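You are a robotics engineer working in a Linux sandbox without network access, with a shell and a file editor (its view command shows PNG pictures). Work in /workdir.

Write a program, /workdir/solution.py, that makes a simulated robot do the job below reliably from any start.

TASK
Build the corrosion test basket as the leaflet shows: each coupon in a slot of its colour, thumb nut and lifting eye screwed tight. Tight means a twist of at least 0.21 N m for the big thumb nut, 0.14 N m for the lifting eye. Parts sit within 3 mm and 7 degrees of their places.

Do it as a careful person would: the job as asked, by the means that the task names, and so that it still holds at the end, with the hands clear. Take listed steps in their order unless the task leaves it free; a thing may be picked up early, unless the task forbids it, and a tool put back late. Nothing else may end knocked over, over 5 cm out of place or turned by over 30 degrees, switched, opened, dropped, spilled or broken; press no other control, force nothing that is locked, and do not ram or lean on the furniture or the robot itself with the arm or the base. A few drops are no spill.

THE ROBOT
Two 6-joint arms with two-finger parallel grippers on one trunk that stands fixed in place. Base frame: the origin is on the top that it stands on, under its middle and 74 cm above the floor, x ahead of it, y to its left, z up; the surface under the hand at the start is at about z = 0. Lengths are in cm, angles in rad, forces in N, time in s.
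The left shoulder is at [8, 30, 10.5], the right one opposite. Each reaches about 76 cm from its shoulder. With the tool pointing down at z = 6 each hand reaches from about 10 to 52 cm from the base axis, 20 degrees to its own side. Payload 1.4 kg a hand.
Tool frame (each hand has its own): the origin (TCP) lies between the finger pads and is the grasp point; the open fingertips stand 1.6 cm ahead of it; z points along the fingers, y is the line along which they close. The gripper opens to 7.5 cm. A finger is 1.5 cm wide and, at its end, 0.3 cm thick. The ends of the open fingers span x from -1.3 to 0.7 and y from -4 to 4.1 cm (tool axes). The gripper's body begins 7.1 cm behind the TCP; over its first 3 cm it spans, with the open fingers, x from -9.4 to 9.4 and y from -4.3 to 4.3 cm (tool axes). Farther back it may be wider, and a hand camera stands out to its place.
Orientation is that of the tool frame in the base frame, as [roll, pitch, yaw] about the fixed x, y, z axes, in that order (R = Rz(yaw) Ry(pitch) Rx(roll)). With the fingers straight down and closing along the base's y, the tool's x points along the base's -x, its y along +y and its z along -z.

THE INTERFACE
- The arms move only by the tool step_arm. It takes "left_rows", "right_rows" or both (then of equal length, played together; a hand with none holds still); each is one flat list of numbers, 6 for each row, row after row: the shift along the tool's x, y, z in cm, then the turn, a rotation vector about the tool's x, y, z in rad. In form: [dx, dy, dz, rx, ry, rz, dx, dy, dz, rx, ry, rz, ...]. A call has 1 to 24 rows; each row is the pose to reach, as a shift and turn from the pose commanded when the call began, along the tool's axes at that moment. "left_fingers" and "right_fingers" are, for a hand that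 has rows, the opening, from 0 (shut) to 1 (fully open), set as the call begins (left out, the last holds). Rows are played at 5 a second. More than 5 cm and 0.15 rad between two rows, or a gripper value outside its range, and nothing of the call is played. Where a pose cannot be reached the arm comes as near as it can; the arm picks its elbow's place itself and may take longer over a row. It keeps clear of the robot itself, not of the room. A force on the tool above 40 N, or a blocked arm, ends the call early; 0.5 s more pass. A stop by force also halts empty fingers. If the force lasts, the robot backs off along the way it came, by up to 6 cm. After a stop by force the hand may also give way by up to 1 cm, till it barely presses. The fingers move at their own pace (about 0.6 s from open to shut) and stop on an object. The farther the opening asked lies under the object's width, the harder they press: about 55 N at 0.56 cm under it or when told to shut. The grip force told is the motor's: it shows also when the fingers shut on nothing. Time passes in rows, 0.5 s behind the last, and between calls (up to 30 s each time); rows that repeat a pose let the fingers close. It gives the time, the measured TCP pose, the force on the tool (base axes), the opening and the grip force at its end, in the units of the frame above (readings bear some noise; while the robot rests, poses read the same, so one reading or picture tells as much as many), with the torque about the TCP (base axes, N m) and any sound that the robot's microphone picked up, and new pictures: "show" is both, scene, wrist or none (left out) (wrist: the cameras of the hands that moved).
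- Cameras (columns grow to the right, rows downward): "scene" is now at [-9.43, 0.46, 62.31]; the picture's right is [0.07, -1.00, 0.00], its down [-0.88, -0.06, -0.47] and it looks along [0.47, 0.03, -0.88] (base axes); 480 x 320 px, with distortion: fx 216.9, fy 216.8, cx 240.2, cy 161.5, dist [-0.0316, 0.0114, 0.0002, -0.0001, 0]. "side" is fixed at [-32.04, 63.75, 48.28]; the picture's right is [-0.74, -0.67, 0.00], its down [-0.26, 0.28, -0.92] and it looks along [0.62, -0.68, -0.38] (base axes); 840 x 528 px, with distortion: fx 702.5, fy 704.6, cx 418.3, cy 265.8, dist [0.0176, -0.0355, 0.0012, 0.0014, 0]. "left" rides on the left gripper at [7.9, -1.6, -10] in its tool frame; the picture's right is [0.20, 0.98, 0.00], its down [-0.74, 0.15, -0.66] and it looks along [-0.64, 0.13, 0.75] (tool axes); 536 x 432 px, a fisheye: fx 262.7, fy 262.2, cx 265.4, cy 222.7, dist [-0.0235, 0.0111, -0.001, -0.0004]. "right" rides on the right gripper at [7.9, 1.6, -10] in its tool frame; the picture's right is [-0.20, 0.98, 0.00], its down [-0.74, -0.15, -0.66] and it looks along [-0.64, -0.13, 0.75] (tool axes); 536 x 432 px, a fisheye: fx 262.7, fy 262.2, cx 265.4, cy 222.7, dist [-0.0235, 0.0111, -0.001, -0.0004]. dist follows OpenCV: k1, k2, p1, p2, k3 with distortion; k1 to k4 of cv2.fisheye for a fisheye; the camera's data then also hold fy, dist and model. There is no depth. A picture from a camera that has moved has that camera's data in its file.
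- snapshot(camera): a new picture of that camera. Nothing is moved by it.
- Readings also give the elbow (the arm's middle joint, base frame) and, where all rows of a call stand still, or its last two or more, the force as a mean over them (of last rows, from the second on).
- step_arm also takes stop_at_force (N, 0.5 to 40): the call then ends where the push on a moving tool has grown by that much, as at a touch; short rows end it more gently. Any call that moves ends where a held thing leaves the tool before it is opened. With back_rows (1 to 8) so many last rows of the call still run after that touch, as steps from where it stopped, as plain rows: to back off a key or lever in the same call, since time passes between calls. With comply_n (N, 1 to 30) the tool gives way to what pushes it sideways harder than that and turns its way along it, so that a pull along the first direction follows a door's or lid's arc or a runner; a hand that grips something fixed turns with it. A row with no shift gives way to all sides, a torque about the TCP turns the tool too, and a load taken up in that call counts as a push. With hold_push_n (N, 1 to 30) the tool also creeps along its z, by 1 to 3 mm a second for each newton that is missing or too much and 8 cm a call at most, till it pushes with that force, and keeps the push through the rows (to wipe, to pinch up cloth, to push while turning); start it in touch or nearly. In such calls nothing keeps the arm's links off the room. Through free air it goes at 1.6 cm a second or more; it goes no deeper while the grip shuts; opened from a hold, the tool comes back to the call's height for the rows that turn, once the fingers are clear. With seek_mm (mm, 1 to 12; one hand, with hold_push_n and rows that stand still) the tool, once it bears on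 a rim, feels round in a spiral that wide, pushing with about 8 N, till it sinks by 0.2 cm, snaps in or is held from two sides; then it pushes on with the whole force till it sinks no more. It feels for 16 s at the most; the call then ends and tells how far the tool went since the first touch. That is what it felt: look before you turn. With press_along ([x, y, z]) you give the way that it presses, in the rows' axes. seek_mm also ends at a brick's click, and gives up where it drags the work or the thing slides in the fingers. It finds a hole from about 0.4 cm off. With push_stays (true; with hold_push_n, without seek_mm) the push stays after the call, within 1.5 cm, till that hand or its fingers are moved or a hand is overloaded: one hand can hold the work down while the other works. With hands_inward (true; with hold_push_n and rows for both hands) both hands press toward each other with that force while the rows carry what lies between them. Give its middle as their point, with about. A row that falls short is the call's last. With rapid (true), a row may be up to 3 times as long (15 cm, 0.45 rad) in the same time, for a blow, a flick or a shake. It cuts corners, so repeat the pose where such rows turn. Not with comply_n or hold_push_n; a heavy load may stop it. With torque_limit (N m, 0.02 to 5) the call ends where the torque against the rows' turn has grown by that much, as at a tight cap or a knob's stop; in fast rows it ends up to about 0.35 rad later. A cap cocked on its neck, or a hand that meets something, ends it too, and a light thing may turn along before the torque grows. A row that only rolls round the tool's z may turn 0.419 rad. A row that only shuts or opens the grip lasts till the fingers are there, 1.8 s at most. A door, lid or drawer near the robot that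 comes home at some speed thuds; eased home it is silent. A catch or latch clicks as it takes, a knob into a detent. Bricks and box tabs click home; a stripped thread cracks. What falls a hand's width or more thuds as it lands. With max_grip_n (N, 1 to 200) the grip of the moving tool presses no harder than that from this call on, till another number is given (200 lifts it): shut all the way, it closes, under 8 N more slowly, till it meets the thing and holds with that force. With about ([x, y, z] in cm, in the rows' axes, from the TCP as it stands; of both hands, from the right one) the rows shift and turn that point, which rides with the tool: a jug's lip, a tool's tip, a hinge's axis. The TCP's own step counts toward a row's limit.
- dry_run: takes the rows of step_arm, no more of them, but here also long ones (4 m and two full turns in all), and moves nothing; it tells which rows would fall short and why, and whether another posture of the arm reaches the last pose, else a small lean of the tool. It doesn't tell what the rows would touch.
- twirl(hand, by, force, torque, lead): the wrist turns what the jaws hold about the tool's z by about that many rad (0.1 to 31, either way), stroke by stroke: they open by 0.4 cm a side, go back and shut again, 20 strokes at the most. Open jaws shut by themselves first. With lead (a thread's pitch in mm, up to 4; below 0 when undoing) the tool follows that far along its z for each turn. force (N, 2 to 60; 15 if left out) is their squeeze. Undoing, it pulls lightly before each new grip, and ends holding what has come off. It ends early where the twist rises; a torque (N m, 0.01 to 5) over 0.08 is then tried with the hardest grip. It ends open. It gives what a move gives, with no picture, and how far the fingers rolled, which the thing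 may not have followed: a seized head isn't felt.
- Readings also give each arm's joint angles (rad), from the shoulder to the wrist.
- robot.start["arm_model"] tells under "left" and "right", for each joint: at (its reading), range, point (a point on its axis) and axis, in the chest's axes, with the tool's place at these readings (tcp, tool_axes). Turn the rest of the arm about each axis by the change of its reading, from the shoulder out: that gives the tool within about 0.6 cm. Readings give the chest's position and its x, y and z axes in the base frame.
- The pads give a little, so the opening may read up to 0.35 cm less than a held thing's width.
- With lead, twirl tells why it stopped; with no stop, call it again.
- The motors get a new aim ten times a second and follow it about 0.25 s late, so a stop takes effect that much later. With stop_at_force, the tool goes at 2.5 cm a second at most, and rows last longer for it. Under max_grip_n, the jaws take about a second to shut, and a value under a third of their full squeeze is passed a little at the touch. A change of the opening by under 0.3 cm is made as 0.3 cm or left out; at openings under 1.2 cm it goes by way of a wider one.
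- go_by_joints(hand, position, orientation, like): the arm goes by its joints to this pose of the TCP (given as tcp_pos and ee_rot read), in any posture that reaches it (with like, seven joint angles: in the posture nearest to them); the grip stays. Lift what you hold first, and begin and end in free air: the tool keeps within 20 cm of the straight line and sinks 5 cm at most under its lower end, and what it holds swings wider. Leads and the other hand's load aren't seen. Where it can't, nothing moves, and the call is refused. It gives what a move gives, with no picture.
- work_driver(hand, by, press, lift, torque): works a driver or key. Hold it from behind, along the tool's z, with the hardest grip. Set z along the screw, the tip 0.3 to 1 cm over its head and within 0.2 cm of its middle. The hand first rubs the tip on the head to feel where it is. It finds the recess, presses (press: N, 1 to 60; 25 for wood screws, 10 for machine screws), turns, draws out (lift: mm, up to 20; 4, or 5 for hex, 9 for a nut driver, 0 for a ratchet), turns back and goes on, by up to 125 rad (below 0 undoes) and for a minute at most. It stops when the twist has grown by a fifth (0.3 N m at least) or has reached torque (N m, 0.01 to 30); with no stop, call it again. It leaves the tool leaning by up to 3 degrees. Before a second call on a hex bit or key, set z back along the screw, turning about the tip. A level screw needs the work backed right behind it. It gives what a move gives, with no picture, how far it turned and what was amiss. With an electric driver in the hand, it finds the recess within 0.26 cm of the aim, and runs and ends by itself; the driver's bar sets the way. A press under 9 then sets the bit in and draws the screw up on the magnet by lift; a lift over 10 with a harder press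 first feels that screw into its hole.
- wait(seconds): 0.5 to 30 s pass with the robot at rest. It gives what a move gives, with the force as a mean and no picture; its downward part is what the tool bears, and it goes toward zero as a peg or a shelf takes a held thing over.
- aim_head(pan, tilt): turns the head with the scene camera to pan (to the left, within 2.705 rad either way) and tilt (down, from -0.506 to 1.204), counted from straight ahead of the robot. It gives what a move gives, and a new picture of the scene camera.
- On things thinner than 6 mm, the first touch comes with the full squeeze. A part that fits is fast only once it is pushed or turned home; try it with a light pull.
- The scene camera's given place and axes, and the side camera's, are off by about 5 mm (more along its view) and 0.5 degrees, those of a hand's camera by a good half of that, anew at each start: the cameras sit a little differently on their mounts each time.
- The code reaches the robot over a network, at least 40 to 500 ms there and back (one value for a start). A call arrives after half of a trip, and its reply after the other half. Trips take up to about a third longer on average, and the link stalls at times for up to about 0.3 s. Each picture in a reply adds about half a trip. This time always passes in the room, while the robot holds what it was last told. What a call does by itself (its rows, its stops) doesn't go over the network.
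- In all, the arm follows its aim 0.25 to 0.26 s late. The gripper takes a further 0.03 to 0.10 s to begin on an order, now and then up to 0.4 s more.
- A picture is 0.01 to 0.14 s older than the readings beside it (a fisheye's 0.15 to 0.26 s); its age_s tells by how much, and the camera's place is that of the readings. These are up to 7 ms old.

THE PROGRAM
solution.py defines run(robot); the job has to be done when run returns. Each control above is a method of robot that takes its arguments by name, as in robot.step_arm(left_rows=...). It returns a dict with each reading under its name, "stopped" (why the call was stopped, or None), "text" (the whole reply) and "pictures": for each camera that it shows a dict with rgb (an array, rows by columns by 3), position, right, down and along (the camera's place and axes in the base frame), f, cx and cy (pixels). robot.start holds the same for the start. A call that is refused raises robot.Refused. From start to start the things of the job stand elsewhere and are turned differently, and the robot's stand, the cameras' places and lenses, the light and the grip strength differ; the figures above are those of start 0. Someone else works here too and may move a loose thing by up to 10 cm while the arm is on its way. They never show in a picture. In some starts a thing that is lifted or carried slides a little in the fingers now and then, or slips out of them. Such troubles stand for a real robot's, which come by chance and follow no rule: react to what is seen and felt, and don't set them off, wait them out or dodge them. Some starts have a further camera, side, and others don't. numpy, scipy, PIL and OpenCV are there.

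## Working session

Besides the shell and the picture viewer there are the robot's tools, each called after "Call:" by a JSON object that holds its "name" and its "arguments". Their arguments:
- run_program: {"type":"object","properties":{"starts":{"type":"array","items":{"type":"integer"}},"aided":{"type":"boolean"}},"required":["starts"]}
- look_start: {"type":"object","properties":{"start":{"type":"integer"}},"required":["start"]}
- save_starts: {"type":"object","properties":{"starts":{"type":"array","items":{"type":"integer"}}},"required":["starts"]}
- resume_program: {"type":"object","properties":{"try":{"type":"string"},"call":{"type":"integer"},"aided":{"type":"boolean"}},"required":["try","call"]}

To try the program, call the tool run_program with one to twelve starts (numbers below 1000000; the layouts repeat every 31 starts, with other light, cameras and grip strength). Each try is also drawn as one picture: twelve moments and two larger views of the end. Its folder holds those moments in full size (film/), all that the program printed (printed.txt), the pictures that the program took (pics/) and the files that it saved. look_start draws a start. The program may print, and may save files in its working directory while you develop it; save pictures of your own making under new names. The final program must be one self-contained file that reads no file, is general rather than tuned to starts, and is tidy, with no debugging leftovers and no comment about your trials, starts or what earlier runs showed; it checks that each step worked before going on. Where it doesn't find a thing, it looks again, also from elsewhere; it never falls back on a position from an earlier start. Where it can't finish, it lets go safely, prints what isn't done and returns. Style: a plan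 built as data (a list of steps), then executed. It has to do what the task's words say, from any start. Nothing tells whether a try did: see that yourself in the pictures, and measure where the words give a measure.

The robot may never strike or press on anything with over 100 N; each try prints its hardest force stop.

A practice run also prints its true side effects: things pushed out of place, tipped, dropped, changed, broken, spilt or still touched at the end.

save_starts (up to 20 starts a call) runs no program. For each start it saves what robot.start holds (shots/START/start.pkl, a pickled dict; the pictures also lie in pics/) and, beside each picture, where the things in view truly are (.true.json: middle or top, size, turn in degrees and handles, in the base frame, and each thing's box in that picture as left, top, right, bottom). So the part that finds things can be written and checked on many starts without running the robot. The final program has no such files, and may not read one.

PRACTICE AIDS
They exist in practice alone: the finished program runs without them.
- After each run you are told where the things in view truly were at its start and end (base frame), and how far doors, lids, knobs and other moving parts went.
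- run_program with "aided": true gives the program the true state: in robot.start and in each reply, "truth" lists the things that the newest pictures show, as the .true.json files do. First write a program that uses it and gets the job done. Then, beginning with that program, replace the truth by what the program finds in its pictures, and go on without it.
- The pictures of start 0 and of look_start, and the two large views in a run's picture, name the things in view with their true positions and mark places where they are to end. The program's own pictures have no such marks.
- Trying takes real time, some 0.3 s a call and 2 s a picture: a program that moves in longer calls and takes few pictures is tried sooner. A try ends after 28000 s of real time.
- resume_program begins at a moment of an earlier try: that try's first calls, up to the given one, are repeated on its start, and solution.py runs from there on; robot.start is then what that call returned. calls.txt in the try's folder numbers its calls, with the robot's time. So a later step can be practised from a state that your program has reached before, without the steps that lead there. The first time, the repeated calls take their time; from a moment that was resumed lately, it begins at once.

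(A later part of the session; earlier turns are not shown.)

```bash
cd /workdir && cat src/e2_survey.py src/e3_fallen.py src/f_arm.py
```

```text
# ---------------------------------------------------------------- finding things by their colours
# A colour is told by its brightness, redness and greenness, as logarithms and relative to the bench top.

PALETTE = {"bench": (0, 0, 0), "shade": (-0.4, 0, 0), "white": (0.55, 0.42, 0.22), "grey": (0.15, 0.31, 0.13),
           "dark": (-0.6, 0.33, 0.15), "blue": (-0.42, -0.5, -0.29), "purple": (-0.32, 0.35, -0.21),
           "warm": (0.1, 0.9, 0.45)}
# The height at which a thing shows its colours, its radius there, and the least share of each group of colours.
LOOKS = {
    "rack": (1.8, 5.4, [(0.6, "purple")]),
    "carrier": (1.8, 5.4, [(0.5, "white"), (0.08, "warm"), (0.9, "white", "warm", "grey", "dark")]),
    "foot": (1.5, 5.7, [(0.92, "white")]),
    "keeper": (0.8, 5.4, [(0.9, "grey")]),
    "sleeve": (2.0, 1.0, [(0.8, "blue")]),
    "nut": (0.8, 1.5, [(0.9, "dark")]),
    "eye": (1.0, 1.9, [(0.55, "white", "grey"), (0.08, "white")]),
}
BACKGROUND = ("bench", "shade", "purple")
BUILT_ON = [(0.95, "white", "grey", "warm", "dark", "blue")]
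CELL, MAP_CORNER = 0.4, np.array([-10.0, -60.0])
MAP = np.stack(np.meshgrid(*[MAP_CORNER[i] + CELL * np.arange(n) for i, n in enumerate((200, 320))], indexing="ij"), -1)


def disc(radius):
    reach = np.arange(-int(radius / CELL), int(radius / CELL) + 1) * CELL
    return (np.hypot(*np.meshgrid(reach, reach)) <= radius).astype(np.uint8)


def cells_of(points):
    index = np.rint((np.asarray(points)[..., :2] - MAP_CORNER) / CELL).astype(int)
    return tuple(np.clip(index[..., i], 0, MAP.shape[i] - 1) for i in range(2))


class Survey:
    """A view with each pixel put to a colour of the palette, or marked as part of a known thing."""

    NAMES = list(PALETTE) + ["known"]

    def __init__(self, view):
        self.view = view
        logs = np.log(cv2.GaussianBlur(view.rgb, (0, 0), 0.5) + 4)
        rows, cols, inside = self.pixels_of(0.0)
        top = logs[rows, cols][inside]
        blueness = top[:, 2] - top[:, 0]
        bench = np.median(top[blueness > np.percentile(blueness, 97) - 0.15], 0)
        red, green, blue = np.moveaxis(logs - bench, -1, 0)
        tones = np.stack([green, red - blue, green - blue], -1)
        misfit = (((tones[:, :, None] - list(PALETTE.values())) * [0.55, 1, 1.3]) ** 2).sum(-1)
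        self.colours = misfit.argmin(-1).astype(np.uint8)

    def pixels_of(self, height):
        uv = self.view.project(np.dstack([MAP, np.full(MAP.shape[:2], height)]))
        rows, cols = (np.clip(np.rint(uv[..., 1 - i]).astype(int), 0, self.view.rgb.shape[i] - 1) for i in range(2))
        return rows, cols, self.view.inside(uv)

    def cover(self, points):
        """Marks the pixels that the hull of these points covers."""
        if (apply(inv(self.view.pose), points)[:, 2] > 0).all():
            hull = cv2.convexHull(np.rint(self.view.project(points)).astype(np.int32))
            cv2.fillConvexPoly(self.colours, hull, self.NAMES.index("known"))

    def explain(self, blocks, margin=0.7):
        for row in blocks:
            self.cover(corners(*row, margin))

    def ignore_wide(self, point, width):
        """Marks whatever is neither bench nor rack, and would be wider than this at the distance of the point."""
        radius = width / 2 * self.view.focal[0] / norm(point - self.view.pose[:3, 3])
        solid = ~np.isin(self.colours, [self.NAMES.index(name) for name in (*BACKGROUND, "known")])
        cores = cv2.distanceTransform(solid.astype(np.uint8), cv2.DIST_L2, 5) > radius
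        near = cv2.distanceTransform((~cores).astype(np.uint8), cv2.DIST_L2, 5) < 1.6 * radius
        self.colours[near & solid] = self.NAMES.index("known")

    def mask(self, height, *names):
        """The map's cells that show one of these colours."""
        rows, cols, inside = self.pixels_of(height)
        return np.isin(self.colours[rows, cols], [self.NAMES.index(name) for name in names]) & inside

    def share(self, height, radius, *names):
        kernel = disc(radius).astype(np.float32)
        return cv2.filter2D(self.mask(height, *names).astype(np.float32), -1, kernel / kernel.sum())

    def likeness(self, kind, top):
        """How much each cell looks like a thing of this kind, built on up to top, with bare bench around it."""
        height, radius, groups = (top, 5.4, BUILT_ON) if top else LOOKS[kind]
        unknown = np.maximum(1 - self.share(height, radius, "known"), 0.3)
        within = np.prod([np.minimum(self.share(height, radius, *names) / unknown / least, 1) for least, *names in groups], 0)
        within *= 0.3 + 0.7 * unknown
        middle = self.share(height, radius + 0.5, *{name for _, *names in groups for name in names})
        if kind == "rack":
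            return within * middle
        inner, outer = disc(radius + 1.0).sum(), disc(radius + 2.6).sum()
        bare = [self.share(height, radius + more, "bench", "shade", "blue", "known") for more in (1.0, 2.6)]
        around = (bare[1] * outer - bare[0] * inner) / (outer - inner)
        return within * (0.7 + 0.3 * middle) * np.clip((around - 0.4) / 0.5, 0.2, 1)

    def candidates(self, kind, top=None, count=4):
        """Places where a thing of this kind may stand, the likeliest first, with their likeness."""
        likeness, found = self.likeness(kind, top) * (np.abs(MAP[..., 0] - 30) < 32) * (np.abs(MAP[..., 1]) < 50), []
        while len(found) < count and likeness.max() > 0.1:
            cell = np.unravel_index(likeness.argmax(), likeness.shape)
            found.append((self.rack_at(MAP[cell]) if kind == "rack" else at(*MAP[cell]), likeness[cell]))
            likeness[np.linalg.norm(MAP - MAP[cell], axis=2) < 2 * LOOKS[kind][1] + 1] = 0
        return found

    def rack_at(self, xy):
        purple = cv2.morphologyEx(self.mask(1.8, "purple").astype(np.uint8), cv2.MORPH_OPEN, disc(0.5))
        patches = cv2.connectedComponents(cv2.morphologyEx(purple, cv2.MORPH_CLOSE, disc(2.0)))[1]
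        points = MAP[(patches == patches[cells_of(xy)]) & (purple > 0)]
        middle, (length, width), degrees = cv2.minAreaRect(np.r_[points, [xy]].astype(np.float32))
        return at(*middle, 0, wrap(degrees * DEG + (PI / 2 if width > length else 0), PI))

    def is_bare(self, xy):
        return self.share(0.8, 1.2, "bench", "shade")[cells_of(xy)] > 0.95

    def clutter(self):
        """Each cell's distance from whatever stands on the bench, ahead of the robot, and is not known."""
        taken = self.mask(0.0, *self.NAMES[2:-1]) & (MAP[..., 0] > 16)
        taken = cv2.morphologyEx(taken.astype(np.uint8), cv2.MORPH_OPEN, disc(0.9))
        return CELL * cv2.distanceTransform(1 - taken, cv2.DIST_L2, 5)



# ---------------------------------------------------------------- finding a small part, however it lies

COLOURS = {"rack": set(), "sleeve": {"blue"}, "coupon": {"warm", "dark"}, "nut": {"dark"},
           "carrier": {"white", "warm", "dark"},
           **{kind: {"white", "grey"} for kind in ("foot", "keeper", "guard", "washer", "eye")}}


def skin(kind, count=300):
    """Points spread over a part's surface, and normals as long as the area that each stands for."""
    hulls = [ConvexHull(corners(*row)) for row in KINDS[kind][1]]
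    triangles = np.concatenate([hull.points[hull.simplices] for hull in hulls])
    normals = np.concatenate([hull.equations[:, :3] for hull in hulls])
    areas = np.linalg.norm(np.cross(triangles[:, 1] - triangles[:, 0], triangles[:, 2] - triangles[:, 0]), axis=1) / 2
    chosen = np.searchsorted(np.cumsum(areas), (np.arange(count) + 0.5) / count * areas.sum())
    shares = np.random.default_rng(0).dirichlet((1, 1, 1), count)
    return (shares[..., None] * triangles[chosen]).sum(1), normals[chosen] * areas.sum() / count


def patches(survey, kind, near, earlier=None):
    """Places that show about as much of a part's colours as the part would; those near a given place first."""
    mask = survey.mask(1.0, *COLOURS[kind])
    if earlier:
        mask &= ~earlier.mask(1.0, *COLOURS[kind])
    _, _, stats, middles = cv2.connectedComponentsWithStats(cv2.morphologyEx(mask.astype(np.uint8), cv2.MORPH_OPEN, np.ones((2, 2))))
    ratios = stats[1:, cv2.CC_STAT_AREA] * CELL ** 2 / (np.linalg.norm(skin(kind)[1], axis=1).sum() / 3)
    places = MAP_CORNER + CELL * middles[1:, ::-1]
    likeness = np.minimum(ratios, 2 / ratios).clip(0, 1) / (1 + np.linalg.norm(places - near[:2], axis=1) / 25)
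    return [places[i] for i in np.argsort(-likeness) if likeness[i] > 0.08]


class Silhouettes:
    """Finds the pose in which a part covers most of its own colours, and least of others, in a few surveys."""

    def __init__(self, kind, surveys):
        self.kind, self.random = kind, np.random.default_rng(0)
        self.points, self.normals = skin(kind)
        worth = np.array([(name in COLOURS[kind]) - (name in BACKGROUND) for name in Survey.NAMES], np.float32)
        self.pictures = [(survey.view, cv2.GaussianBlur(worth[survey.colours], (0, 0), 0.8)) for survey in surveys]

    def match(self, places, every=1):
        """For each place, the solid angle of the part's colours less that of others, and the whole solid angle."""
        poses, net, whole = lain(self.kind, places), 0.0, 0.0
        for view, worth in self.pictures:
            T = inv(view.pose) @ poses
            axes = np.swapaxes(T[:, :3, :3], 1, 2)
            points = self.points[::every] @ axes + T[:, None, :3, 3]
            angles = np.maximum(-(self.normals[::every] @ axes * points).sum(2), 0) / np.linalg.norm(points, axis=2) ** 3
            uv = view.pixels(points).astype(np.float32)
            net += (angles * cv2.remap(worth, uv[..., 0], uv[..., 1], cv2.INTER_LINEAR)).sum(1)
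            whole += angles.sum(1)
        return net, whole

    def climb(self, places, spread):
        """Breeds the best of these places with ever smaller changes. Returns the best one and its match."""
        for round_number in range(14):
            best = places[np.argsort(-self.match(places, 3 if round_number < 7 else 1)[0])[:25]]
            places = np.r_[best, np.repeat(best, 7, 0) + self.random.normal(size=(175, 6)) * spread * 0.8 ** round_number]
        return best[0], *np.ravel(self.match(best[:1]))

    def find(self, xy, tops, span):
        """The part's pose within span of xy, resting on one of the tops or leaning, and how well it matches there."""
        scatter = lambda place, spread: place + self.random.uniform(-1, 1, (1500, 6)) * spread
        level, options = np.array([0.4, 0.4, 0, 0.2, 0, 0]), []
        for top in tops:
            for height, tilt, roll in RESTS[self.kind]:
                place = self.climb(scatter([*xy, top + height, 0, tilt, roll], [span, span, 0, PI, 0, 0]), level)[0]
                options += [self.climb(scatter(place + [0, 0, 0, half, 0, 0], level)[:200], level / 2) for half in (0, PI)]
        place, net, whole = max(options, key=lambda option: option[1])
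        if self.kind in ("coupon", "guard") and len(self.pictures) > 1:
            free = np.array([1, 1, 1, 0.5, 0.5, 0.5 * (self.kind == "coupon")])
            leaning = self.climb(np.r_[scatter(place, 2 * free), scatter([*xy, 3, 0, 1, 0], [2, 2, 2, PI, 0.7, PI * free[5]])], 0.4 * free)
            if leaning[1] > 1.1 * net:
                place, net, whole = leaning
        return lain(self.kind, place), net / whole
# ---------------------------------------------------------------- calibration and motion

class Trouble(Exception):
    """A step did not work out."""


class Calibration:
    """A Kalman filter over both arms' errors and the places of the large things that their cameras see.

    An arm has six joint offsets, three joint compliances and six errors of its camera's mount."""

    ARM_SPREAD = np.r_[[1.5 * DEG] * 6, 0.1 * DEG, 0.15 * DEG, 0.6 * DEG, 0.16, 0.16, 0.32, [0.004] * 3]
    ARM_MEAN = np.r_[[0] * 6, 0.08 * DEG, 0.1 * DEG, 0.7 * DEG, [0] * 6]
    PLAY = np.diag(np.square([0.09, 0.09, 0.07, 0.003, 0.003, 0.003]))
    LANDMARKS = ("foot", "carrier", "keeper", "rack")

    def __init__(self):
        self.slots = {"left": np.arange(15), "right": np.arange(15, 30)}
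        self.slots.update({name: 30 + 3 * i + np.arange(3) for i, name in enumerate(self.LANDMARKS)})
        self.state = np.r_[self.ARM_MEAN, self.ARM_MEAN, np.zeros(12)]
        self.covariance = np.diag(np.r_[self.ARM_SPREAD, self.ARM_SPREAD, np.ones(12)] ** 2)

    def joint_errors(self, side, q, state=None):
        x = (self.state if state is None else state)[self.slots[side]]
        return x[:6] + (x[6:9] * gravity_torques(q)) @ np.eye(6)[1:4]

    def mount_error(self, side, state=None):
        x = (self.state if state is None else state)[self.slots[side]]
        return pose(x[9:12], x[12:])

    def landmark(self, name, state=None):
        x, y, yaw = (self.state if state is None else state)[self.slots[name]]
        return at(x, y, 0, yaw)

    def put(self, name, T, spread=(1.0, 1.0, 0.3)):
        """Starts afresh with a landmark that is new or has moved."""
        slot = self.slots[name]
        self.state[slot] = T[0, 3], T[1, 3], yaw_of(T)
        self.covariance[slot, :] = self.covariance[:, slot] = 0
        self.covariance[slot, slot] = np.square(spread)

    def jacobian(self, predict, slots):
        back, J = inv(predict(self.state)), np.zeros((6, len(self.state)))
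        for i in slots:
            J[:, i] = twist(back @ predict(self.state + 1e-5 * (np.arange(len(self.state)) == i))) / 1e-5
        return J

    def update(self, predict, slots, seen, information, noise, gate=60.0):
        """Takes in that the pose predict(state) was seen; False, and no change, where the two cannot agree."""
        noise = np.linalg.inv(information + 1e-3 * np.eye(6)) + noise
        before = self.state
        for _ in range(2):
            J = self.jacobian(predict, slots)
            surprise = twist(inv(predict(self.state)) @ seen) + J @ (self.state - before)
            expected = J @ self.covariance @ J.T + noise
            gain = self.covariance @ J.T @ np.linalg.inv(expected)
            self.state = before + gain @ surprise
        if surprise @ np.linalg.solve(expected, surprise) > gate:
            self.state = before
            return False
        self.covariance = self.covariance - gain @ expected @ gain.T
        return True


class Arm:
    """One arm. Poses given to it and told by it are true ones: the calibration is applied here."""

    FRICTION = np.array([5, 9, 10, 10, 9, 6]) * 1e-3
    DITHER = np.array([5, 10, -12, 12, 10, 8]) * 1e-3
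    STIFFNESS = np.array([80, 80, 80, 10, 10, 10])
    OPEN = 7.5

    def __init__(self, robot, side, calibration):
        self.robot, self.side, self.calibration = robot, side, calibration
        self.take_in(robot.start)
        self.mount = inv(forward(side, self.read)) @ View(robot.start["pictures"][side]).pose
        self.aim, self.aim_known = self.read, False
        self.droop, self.load, self.parked = np.zeros(6), 0.0, False
        self.handle, self.shunned = None, []

    def take_in(self, reply):
        T = np.eye(4)
        T[:3, :3] = Rotation.from_euler("xyz", reply[self.side + "_ee_rot"]).as_matrix()
        T[:3, 3] = reply[self.side + "_tcp_pos"]
        self.read = inverse(self.side, T)
        self.gap = reply[self.side + "_finger_gap"]
        self.force = np.array(reply[self.side + "_ft_force"])
        self.torque = np.array(reply[self.side + "_wrist_torque"])

    @property
    def joints(self):
        return self.read + self.calibration.joint_errors(self.side, self.read)

    @property
    def pose(self):
        return forward(self.side, self.joints)

    def camera(self, state=None):
        q = self.read + self.calibration.joint_errors(self.side, self.read, state)
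        return forward(self.side, q) @ self.mount @ self.calibration.mount_error(self.side, state)

    def look(self):
        view = View(self.robot.snapshot(camera=self.side)["pictures"][self.side])
        view.pose = self.camera()
        return view

    def reading_for(self, q):
        return q - self.calibration.joint_errors(self.side, q)

    def slack(self, T):
        """How far the joints stay inside their limits at tool pose T, or a stack of poses.

        It is below zero out of reach, and next to none near a posture that the arm has failed to get to."""
        q = self.reading_for(inverse(self.side, T))
        slack = np.minimum(q - JOINT_LOW, JOINT_HIGH - q).min(-1)
        for other in self.shunned:
            slack = np.minimum(slack, np.maximum(np.linalg.norm((q - other) * JOINT_LEVERS, axis=-1) / 10 - 0.5, 0.01))
        return slack

    def solve(self, T):
        if self.slack(T) < -0.02:
            raise Trouble(f"the {self.side} arm cannot reach a pose")
        return inverse(self.side, T)

    def rows_to(self, start, end, turn):
        """Joint angles from start to end, in steps that are short enough for a row each."""
        rows = np.array([start, end])
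        while True:
            poses = forward(self.side, rows)
            steps = np.array([twist(inv(A) @ B) for A, B in zip(poses, poses[1:])])
            if (np.linalg.norm(steps.reshape(-1, 2, 3), axis=2) < [4.5, turn]).all():
                return list(rows[1:])
            rows = np.linspace(start, end, len(rows) + 1)

    def play(self, commands, opening=None, **options):
        """Sends joint commands as rows."""
        commands = np.r_[[self.aim], np.clip(commands, JOINT_LOW + 0.002, JOINT_HIGH - 0.002)]
        turn = 0.4 if options.get("rapid") else 0.135
        rows = [row for start, end in zip(commands, commands[1:]) for row in self.rows_to(start, end, turn)]
        if opening is not None:
            options[self.side + "_fingers"] = float(np.clip(opening / self.OPEN, 0, 1))
        for first in range(0, len(rows), 24):
            chunk, back = rows[first:first + 24], inv(forward(self.side, self.aim))
            flat = [float(x) for T in forward(self.side, chunk) for x in twist(back @ T)]
            try:
                reply = self.robot.step_arm(**{self.side + "_rows": flat}, **options)
            except self.robot.Refused as refusal:
                raise Trouble(f"a move of the {self.side} arm was refused: {refusal}") from refusal
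            self.take_in(reply)
            self.aim = chunk[-1]
            if reply["stopped"] or "out of reach" in reply["text"]:
                self.shunned += [] if reply["stopped"] else [commands[-1]]
                self.aim, self.aim_known = self.read, False
                raise Trouble(f"the {self.side} arm was stopped: {reply['stopped'] or 'out of reach'}")

    def command_for(self, path):
        """The joint commands under which the arm, with what it carries, rests at these true joint angles."""
        path = np.atleast_2d(path)
        heights = forward(self.side, (path[:, None] + 1e-4 * np.eye(7, 6)).reshape(-1, 6))[:, 2, 3].reshape(-1, 7)
        sag = self.load * (heights[:, :6] - heights[:, 6:]) / 1e-4 / 100 / self.STIFFNESS
        return self.reading_for(path) + sag + self.droop

    def follow(self, path, **options):
        """Goes through true joint angles, leading each joint by what its friction holds back."""
        wanted = self.command_for(path)
        led = wanted + self.FRICTION * np.clip(np.diff(np.r_[[self.joints], path], axis=0) / 0.001, -1, 1)
        self.play(np.r_[led, led[-1:], wanted[-1:]], **options)

    def straight(self, T, start=None, pace=1.5, **options):
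        """Moves the tool along a straight line, pace cm a row."""
        start = self.pose if start is None else start
        step = twist(inv(start) @ T)
        count = int(max(norm(step[:3]) / pace, norm(step[3:]) / (0.05 * pace))) + 1
        self.follow([self.solve(between(start, T, (i + 1) / count)) for i in range(count)], **options)

    def miss(self, T, point):
        """How far a point that rides with the tool is from where tool pose T would have it."""
        return apply(self.pose, point) - apply(T, point)

    def settle(self, T, point=AXIS, within=0.12, tries=2):
        """Shakes the joints out of their friction, ever less, until the point is where tool pose T has it."""
        wanted = self.solve(T)
        for attempt in range(tries + (not self.aim_known)):
            askew = norm(twist(inv(T) @ self.pose)[3:])
            if self.aim_known and norm(self.miss(T, point) * [1, 1, 0.5]) < within and askew < 0.2 * within:
                return
            shakes = [size * (-1) ** i * self.DITHER for i, size in enumerate(np.linspace(2.4, 0.6, 7))] + [0]
            self.play([self.command_for(wanted)[0] + shake for shake in shakes])
            if self.aim_known:
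                self.droop = np.clip(self.droop + 0.6 * (wanted - self.joints), -0.04, 0.04)
            else:
                self.aim, self.aim_known, self.droop = self.read, True, np.zeros(6)

    def twisting(self):
        """The clockwise torque that the hand exerts: the mean of the reading and of what the roll joint's lag tells."""
        return (self.torque[2] + (self.read[5] - self.aim[5] - self.FRICTION[5]) * self.STIFFNESS[5]) / 2

    def fingers(self, opening, force=200, rows=3):
        self.play([self.aim] * rows, opening, max_grip_n=force)
```

```bash
cd /workdir && cat src/g_bench.py src/i_sight.py
```

```text
# ---------------------------------------------------------------- what is on the bench

RACK_SEATS = {
    **{f"coupon {i + 1}": ("coupon", at(4.2 * i - 10.5, 3.0, 0.4, PI / 2)) for i in range(6)},
    **{f"guard rod {i + 1}": ("guard", at(2.1 + 4.2 * i, -3.2, 0.4)) for i in range(3)},
    "washer": ("washer", at(-10.5, -3.2, 2.8)),
}
BENCH_TOP, MAST = (*cylinder(200, -5, 0), 0), (*cylinder(3.2, 0, 60, -1.0), 0)
# The bases of the mast and of the arms.
BASES = [(*cylinder(5.4, 0, 5.5), 0), (*cylinder(4.4, 0, 12), 0)] + [
    row for x, y, _ in SHOULDERS.values() for row in ((*cylinder(5.0, 0, 15, x, y), 0), (x, y, 3.7, 10.1, 0, 0, 0.4, 0))]
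# What stands on the bench besides the parts is low; farther ahead stand leaflets, which are taller and lean back.
CLUTTER_HEIGHT, LEAFLETS_FROM, LEAFLET_HEIGHT, LEAFLET_LEAN = 17.0, 42.0, 30.0, 0.4
PARKED = np.array([1.5, 0.0, 1.35, 1.3, 0, 0])
MARGINS = (3.0, 2.2, 1.2, 0.7, 0.3)


class Bench:
    """The arms, the things as last seen, and ways to move among them."""

    def __init__(self, robot):
        self.robot = robot
        self.calibration = Calibration()
        self.arms = {side: Arm(robot, side, self.calibration) for side in SHOULDERS}
        self.things = {}
        self.clutter = np.full(MAP.shape[:2], 99.0)
        self.random = np.random.default_rng(0)

    def add(self, name, T):
        """Notes a thing that rests on the bench, roughly in the pose T."""
        thing = self.things[name] = self.things.get(name) or Thing(name, name, T)
        thing.local, thing.bearer, thing.sighted = T, None, False
        thing.posture = inv(at(*thing.middle[:2], 0, yaw_of(T))) @ T
        if name in Calibration.LANDMARKS:
            self.calibration.put(name, T)
        if name == "rack" and "washer" not in self.things:
            self.things.update({part: Thing(part, kind, seat, thing) for part, (kind, seat) in RACK_SEATS.items()})
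        return thing

    def borne_by(self, bearer):
        return [thing for thing in self.things.values() if thing.bearer is bearer]

    def held(self):
        return next((thing for thing in self.things.values() if thing.held), None)

    def family(self, thing):
        return [thing] + [member for child in self.borne_by(thing) for member in self.family(child)]

    def load_of(self, arm):
        return [member for held in self.borne_by(arm) for member in self.family(held)]

    def obstacles(self, arm=None, but=()):
        """The blocks that are in the way, with the parked arm if they are asked for the other one."""
        standing = [thing for thing in self.things.values() if thing not in but and thing.root.bearer is None]
        parked = [(*cylinder(7.5, 0, 42, x, y), 0) for side, (x, y, _) in SHOULDERS.items() if arm and side != arm.side]
        return np.array([BENCH_TOP, MAST] + BASES + parked + [row for thing in standing for row in thing.blocks()])

    def balls(self, arm, gap):
        """The hand and what it holds as balls in the tool's axes."""
        balls = [hand_balls(arm.side, gap)]
        for thing in self.load_of(arm):
            own = thing.balls()
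            balls.append(np.c_[apply(inv(arm.pose) @ thing.pose, own[:, :3]), own[:, 3]])
        return np.concatenate(balls)

    def room(self, poses, balls, blocks):
        """For each pose, how far each ball stays from the blocks and the clutter."""
        points = balls[:, :3] @ np.swapaxes(poses[:, :3, :3], 1, 2) + poses[:, None, :3, 3]
        low, high = points.min((0, 1)) - 5, points.max((0, 1)) + 5
        size = blocks[:, 2:5].sum(1)[:, None]
        near = ((blocks[:, :2] + size > low[:2]) & (blocks[:, :2] - size < high[:2])).all(1) & (blocks[:, 6] > low[2])
        x, y, z = np.moveaxis(points, -1, 0)
        footing = np.stack([np.clip(LEAFLETS_FROM, x - LEAFLET_LEAN * np.abs(z), x), y], -1)
        above = z - np.where(x > LEAFLETS_FROM, LEAFLET_HEIGHT, CLUTTER_HEIGHT)
        free = np.hypot(self.clutter[cells_of(footing)], np.maximum(above, 0))
        if near.any():
            free = np.minimum(free, distances(points.astype(np.float32), blocks[near].astype(np.float32)).min(2))
        return free - balls[:, 3]

    def route(self, arm, goal, gap, margin):
        """Joint angles to pass on the way to the tool pose goal: straight there, or by way of places higher up.

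        The way keeps the margin from everything, except near its ends. None if there is no such way."""
        balls, blocks = self.balls(arm, gap), self.obstacles(arm)
        first, last = arm.joints, arm.solve(goal)
        ends = forward(arm.side, [first, last])
        room = self.room(ends, balls, blocks)

        def free(a, b):
            count = int(norm((b - a) * JOINT_LEVERS) / 1.0) + 2
            poses = forward(arm.side, np.linspace(a, b, count))
            away = np.linalg.norm(poses[:, None, :3, 3] - ends[:, :3, 3], axis=2)
            needed = np.minimum(margin, (np.minimum(room, 1.0).min(1) - 0.2 + 0.09 * margin * away).min(1))
            return all((self.room(poses[i::4], balls, blocks).min(1) >= needed[i::4]).all() for i in range(min(4, count)))

        def above(T, q, rise):
            for lean in (0, 10, 20, 30, 45, 60):
                raised = moved(T, rise * UP)
                raised[:3, :3] = pose(rotvec=polar(lean * DEG, q[0] - PI / 2))[:3, :3] @ T[:3, :3]
                if arm.slack(raised) > 0.05:
                    return [inverse(arm.side, raised)]
            return []

        def anywhere(q):
            turn = q[0] + self.random.normal(0, 0.3)
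            place = SHOULDERS[arm.side] + polar(self.random.uniform(18, 42), turn, self.random.uniform(4, 20))
            T = tool(place, turn + self.random.uniform(-1, 1), self.random.uniform(0.3, 0.9))
            return [inverse(arm.side, T)] if arm.slack(T) > 0.05 else []

        if free(first, last):
            return [last]
        outs, ins = [first], [last]
        for rise in (2, 4, 7, 11, 16, 22) + (None,) * 60:
            for near, far, T in ((outs, ins, ends[0]), (ins, outs, ends[1])):
                for q in above(T, near[0], rise) if rise else anywhere(near[0]):
                    parent = next((way for way in near if free(way[-6:], q)), None)
                    if parent is None:
                        continue
                    near.append(np.r_[parent, q])
                    for other in far:
                        if free(q, other[-6:]):
                            a, b = (near[-1], other) if near is outs else (other, near[-1])
                            return list(a.reshape(-1, 6)[1:]) + list(b.reshape(-1, 6)[::-1])
        return None

    def go(self, arm, goal, opening=None):
        """Brings the tool to the pose goal, clear of everything, with the other arm out of the way."""
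        for other in self.arms.values():
            if other is not arm:
                self.park(other)
        self.travel(arm, goal, opening)

    def travel(self, arm, goal, opening=None, widest=2.2):
        routes = (self.route(arm, goal, max(arm.gap, opening or 0), margin) for margin in MARGINS if margin <= widest)
        route, path, last = next(filter(None, routes), None), [], arm.joints
        if route is None:
            arm.shunned.append(arm.reading_for(arm.solve(goal)))
            raise Trouble(f"the {arm.side} arm finds no free way")
        for q in route:
            count = int(norm((q - last) * JOINT_LEVERS) / (3.0 if arm.load > 8 else 5.5)) + 2
            path += list(last + np.outer(0.5 - 0.5 * np.cos(np.arange(1, count + 1) * PI / count), q - last))
            last = q
        arm.parked = False
        arm.follow(np.array(path), opening=opening)

    def approach(self, arm, goal):
        """A short move, in a straight line if nothing is in the way."""
        start = arm.pose
        poses = np.array([between(start, goal, share) for share in np.linspace(0, 1, 12)])
        if arm.slack(poses).min() > 0 and self.room(poses, self.balls(arm, arm.gap), self.obstacles(arm)).min() > 0.1:
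            if norm(goal[:3, 3] - start[:3, 3]) > 1.5:
                arm.straight(goal)
        else:
            self.travel(arm, goal, widest=1.2)

    def withdraw(self, arm, T, rise):
        """Takes the open fingers off what they held at the tool pose T: upward, or backward where there is more room."""
        balls, blocks, options = self.balls(arm, arm.gap), self.obstacles(arm), []
        for way in (UP, UP - T[:3, 2], -T[:3, 2], -T[:3, 2] * [1, 1, 0] + 0.01 * UP):
            poses = np.array([moved(T, way / norm(way) * far) for far in np.linspace(0.3, rise, 8)])
            poses = poses[np.cumprod(arm.slack(poses) > 0) > 0]
            if len(poses):
                room = self.room(poses, balls, blocks).min(1)
                options.append((min(room.min(), 0.25) * 10 + min(room[-1], 1.0) + len(poses) / 8 - 0.05 * len(options), poses[-1]))
        if options:
            arm.straight(max(options, key=lambda option: option[0])[1], T, pace=0.8)

    def park(self, arm):
        if not arm.parked:
            self.travel(arm, forward(arm.side, PARKED * [1 if arm.side == "left" else -1, 1, 1, 1, 1, 1]), widest=3.0)
            arm.parked = True




# ---------------------------------------------------------------- seeing

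OUTLOOKS = [("right", 45, -14), ("left", 22, -15), ("left", 45, 14), ("right", 22, 15)]


class Eyes:
    """Finds things in the pictures and keeps the bench's notes up to date."""

    def __init__(self, bench):
        self.bench = bench

    def survey(self, arm=None):
        """The colours in a new picture of the head's camera, or of an open hand's."""
        survey = Survey(arm.look() if arm else View(self.bench.robot.snapshot(camera="scene")["pictures"]["scene"]))
        survey.explain(BASES)
        if arm:
            for way in (1, -1):
                outline = [(x, way * y, z) for y in (3.4, 6.2) for x, z in ((1, 2), (-1, 2), (1, -7), (-10, -7))]
                survey.cover(apply(arm.pose, outline))
            survey.colours[int(0.6 * len(survey.colours)):] = Survey.NAMES.index("known")
        return survey

    def outlooks(self):
        """Surveys of the bench: from the head, then from the hands where they are empty."""
        bench = self.bench
        for arm in bench.arms.values():
            bench.park(arm)
        bench.robot.aim_head(pan=0.0, tilt=1.1)
        yield self.survey()
        for side, x, y in OUTLOOKS:
            arm = bench.arms[side]
            if not bench.borne_by(arm):
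                bench.go(arm, tool((x, y, 0), heading(side, (x, y)), 0.55) @ at(0, 0, -23), Arm.OPEN)
                yield self.survey(arm)

    def single_out(self, survey, thing, margin):
        """Leaves out of a survey what might be taken for this small part."""
        for other in self.bench.things.values():
            if other is not thing and COLOURS[other.kind] & COLOURS[thing.kind]:
                survey.explain(other.blocks(), margin)
        survey.ignore_wide(thing.middle, 4.8)
        return survey

    def screens(self, arm, but):
        """The solids that may hide something from the arm's camera."""
        others = [thing for thing in self.bench.things.values() if thing not in but]
        return [solid_at(arm.pose, solid) for solid in hand_solids(arm.gap)] \
            + [solid for thing in others for solid in thing.solids(thing.pose)]

    @staticmethod
    def model(frame, shown, members=()):
        """The edges of the shown things in the axes of frame; each of the members may hide them."""
        poses = {thing: inv(frame) @ thing.pose for thing in [*shown, *members]}
        solids = {thing: thing.solids(poses[thing]) for thing in members}

        def edges(eye):
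            rows = []
            for thing in shown:
                own = placed(poses[thing], thing.edges(apply(inv(poses[thing]), eye)))
                others = [solid for other in members if other is not thing for solid in solids[other]]
                rows.append(own[~hidden(eye, own[:, :3] + 0.12 * UP, others, 0.08)])
            return np.concatenate(rows)
        return edges

    def find_mount(self, arm, view):
        """Finds the camera's place on the hand from the outline of the open fingers."""
        calibration, edges = self.bench.calibration, finger_edges(arm.gap)
        predict = lambda state: inv(arm.mount @ calibration.mount_error(arm.side, state))
        found = fit(view, lambda eye: edges, view.pose @ predict(None), [0.3] * 3 + [0.004] * 3, (), (9, 7, 5, 3, 2, 1.5, 1.5))
        noise = np.diag(np.square([0.02, 0.01, 0.03, 0.003, 0.003, 0.003]))
        return found.share > 0.7 and calibration.update(predict, calibration.slots[arm.side][9:],
                                                        inv(view.pose) @ found.pose, found.information, noise)

    def spread(self, arm, T, slots=(), landmark=None):
        """How far something at T, or a landmark, may seem to lie off, by what the calibration does not know."""
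        calibration = self.bench.calibration
        predict = lambda state: inv(arm.camera(state)) @ (calibration.landmark(landmark, state) if landmark else T)
        J = calibration.jacobian(predict, np.r_[calibration.slots[arm.side], slots].astype(int))
        return np.sqrt(np.diag(J @ calibration.covariance @ J.T + 4 * calibration.PLAY))

    def sight(self, arm, view, thing, in_passing=False):
        """Fits a landmark with what it bears, and lets the calibration learn from it."""
        calibration, name, family = self.bench.calibration, thing.name, self.bench.family(thing)
        shown = [member for member in family if name == "rack" or member.kind in Calibration.LANDMARKS]
        model, screens = self.model(thing.pose, shown, family), self.screens(arm, family)
        spread = self.spread(arm, None, calibration.slots[name], name)
        heights = np.array([0, -1, 1, -2, 2]) * max(spread[2], 0.2)
        guesses, span = [calibration.landmark(name) @ at(0, 0, z) for z in heights], max(2.5 * spread[:2].max(), 0.8)
        if in_passing and len(visible_edges(view, model, guesses[0], screens)) < 60:
            return False
        loose, step = np.maximum(spread, [0.5, 0.5, 0.25, 0, 0, 0.05]), max(0.12, span / 18)
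        reaches = (3, 2, 1.5, 1.5) if spread[3:].max() < 0.012 else (8, 6, 5, 4, 3, 2, 1.5, 1.5)
        if not thing.sighted and name == "rack":
            guesses = [guess @ at(0, 0, 0, yaw * DEG + half) for guess in guesses for yaw in (-4, 0, 4) for half in (0, PI)]
        elif not thing.sighted:
            def round_edges(eye):
                edges = model(eye)
                return edges[np.abs(np.linalg.norm(edges[:, :2], axis=1) - 3.5) > 2.05]
            turn = 55 if len(family) > 1 else 180
            rough = fit(view, round_edges, search(view, round_edges, guesses, span, step, screens), loose, screens, reaches)
            guesses, span = [rough.pose @ at(0, 0, 0, yaw) for yaw in np.arange(-turn, turn, 2.5) * DEG], 0.0
        found = fit(view, model, search(view, model, guesses, span, step, screens), loose, screens, reaches)
        if found.share < (0.75 if in_passing else 0.6) or found.count < 25 or (not thing.sighted and found.information[5, 5] < 1e4):
            return False
        seen = inv(view.pose) @ found.pose
        learn = lambda: calibration.update(lambda state: inv(arm.camera(state)) @ calibration.landmark(name, state),
                                           np.r_[calibration.slots[arm.side], calibration.slots[name]],
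                                           seen, found.information / (4 if in_passing else 1), calibration.PLAY)
        if not (thing.sighted and learn()):
            if in_passing:
                return False
            calibration.put(name, found.pose, (2.0, 2.0, 0.3))
            if not learn():
                return False
        for landmark in self.bench.borne_by(None):
            if landmark.name in Calibration.LANDMARKS:
                landmark.local = calibration.landmark(landmark.name)
        view.pose = arm.camera()
        if not in_passing:
            thing.local, thing.sighted = view.pose @ seen, True
        return True

    def look(self, arm, but):
        """A picture of the arm's camera; the calibration learns from the landmarks that it shows besides this thing."""
        view = arm.look()
        for thing in self.bench.borne_by(None):
            if thing.name in Calibration.LANDMARKS and thing.sighted and thing is not but.root \
                    and norm(thing.middle - view.pose[:3, 3]) < 38:
                self.sight(arm, view, thing, in_passing=True)
        return view

    def spot(self, arm, view, thing):
        """Fits a small part on the bench."""
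        frame, screens, lying = thing.pose @ inv(thing.posture), self.screens(arm, [thing]), thing.lying
        model, frame = self.model(frame, [thing]), at(*frame[:2, 3], 0, yaw_of(frame))
        height = self.spread(arm, frame)[2]
        yaws = np.arange(0, 360, 12) * DEG if thing.kind == "eye" and not thing.sighted else (0.0,)
        guess = search(view, model, [frame @ at(0, 0, 0, yaw) for yaw in yaws], 2.0 if thing.sighted else 3.5, 0.15, screens)
        found = fit(view, model, guess, [1, 1, height, 0.005, 0.005, 0.2 if lying else 0.01], screens)
        if found.share < (0.42 if thing.kind == "eye" else 0.55) or found.count < 15:
            return False
        thing.local, thing.sighted = at(*found.pose[:3, 3], yaw_of(found.pose)) @ thing.posture, True
        return True

    def variants(self, frame, thing):
        """The thing's edges as they are lit on the bench, and, less to be trusted, against any background."""
        lit = self.model(frame, [thing])
        return (lit, 0.0), (lambda eye: np.maximum(lit(eye), [-np.inf] * 9 + [1]), 0.1)

    def refine(self, arm, view, thing):
        """Whether a part is seen where it is to sit on another; in the rack it has more play."""
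        screens, spread = self.screens(arm, [thing]), [0.08, 0.08, 0.1, 0.02, 0.02, 0.05]
        yaws, least = (np.array([0, 15, -15, 30, 45]) * DEG, 0.35) if thing.kind == "eye" else ((0.0,), 0.48)
        for yaw in yaws:
            for model, doubt in self.variants(thing.pose, thing):
                guess = thing.pose @ at(0, 0, 0, yaw)
                if thing.bearer.kind == "rack":
                    leaning = [guess @ pose(rotvec=(tilt * DEG, 0, 0)) for tilt in range(-8, 9, 2)]
                    guess = search(view, model, leaning, 0.4, 0.1, screens)
                found = fit(view, model, guess, spread, screens, (3, 2, 1.5, 1.5))
                if found.share - doubt > least and found.count >= 8:
                    return True
        return False

    def in_hand(self, arm, view, thing):
        """Fits a held part, which may have slid or swivelled between the fingers."""
        frame, screens = arm.pose @ pose(PAD), self.screens(arm, [thing])
        swivelled, options = [frame @ pose(rotvec=(0, angle * DEG, 0)) for angle in range(-15, 16, 3)], []
        sunk = [moved(frame, -depth * UP) for depth in np.arange(-0.2, 1.45, 0.05)]
        for model, handicap in self.variants(frame, thing):
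            slid = search(view, model, swivelled, 0.9, 0.1, screens, frame[:3, [0, 2]].T)
            for guess, doubt in ((frame, 0.0), (search(view, model, sunk, 0.0, 1.0, screens), 0.05), (slid, 0.22)):
                found = fit(view, model, guess, [0.15, 0.05, 0.08, 0.01, 0.025, 0.015], screens, (4, 3, 2, 1.5, 1.5))
                options.append((found.share * (found.count >= 8) - doubt - handicap, found.pose))
        share, T = max(options, key=lambda option: option[0])
        if share > 0.4:
            thing.local = inv(arm.pose) @ T @ inv(frame) @ thing.pose
        return share > 0.4

    def see(self, arm, view, thing):
        """Fits a thing wherever it is noted to be; False if it is not there."""
        if thing.bearer is arm:
            return self.in_hand(arm, view, thing)
        if thing.bearer is not None:
            return self.see(arm, view, thing.root) and self.refine(arm, view, thing)
        return self.sight(arm, view, thing) if thing.name in Calibration.LANDMARKS else self.spot(arm, view, thing)

    def tints(self, arm, view, thing):
        """Redness and greenness of the carrier's six slot marks or of the rack's six coupons; NaN for one out of sight."""
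        if thing.kind == "carrier":
            marks = [(x, y, 1.82) for x in np.linspace(2.9, 4.3, 5) for y in (-0.56, 0.56)]
            patches = [(thing, apply(thing.pose @ at(0, 0, 0, i * PI / 3), marks)) for i in range(6)]
        else:
            face = [(x, 0, z) for x in (-0.5, 0, 0.5) for z in np.linspace(3.5, 6.5, 5)]
            patches = [(part, apply(part.pose, face)) for part in self.bench.borne_by(thing) if part.kind == "coupon"]
        tints = np.full((6, 2), np.nan)
        for i, (part, points) in enumerate(patches):
            uv = view.project(points)
            clear = view.inside(uv) & ~hidden(view.pose[:3, 3], points, self.screens(arm, [part]), 0.1)
            if clear.sum() >= 3:
                red, green, blue = np.log(np.maximum(np.median(view.sample(uv[clear]), 0), 0) + 4)
                tints[i] = red - blue, green - blue
        return tints
```

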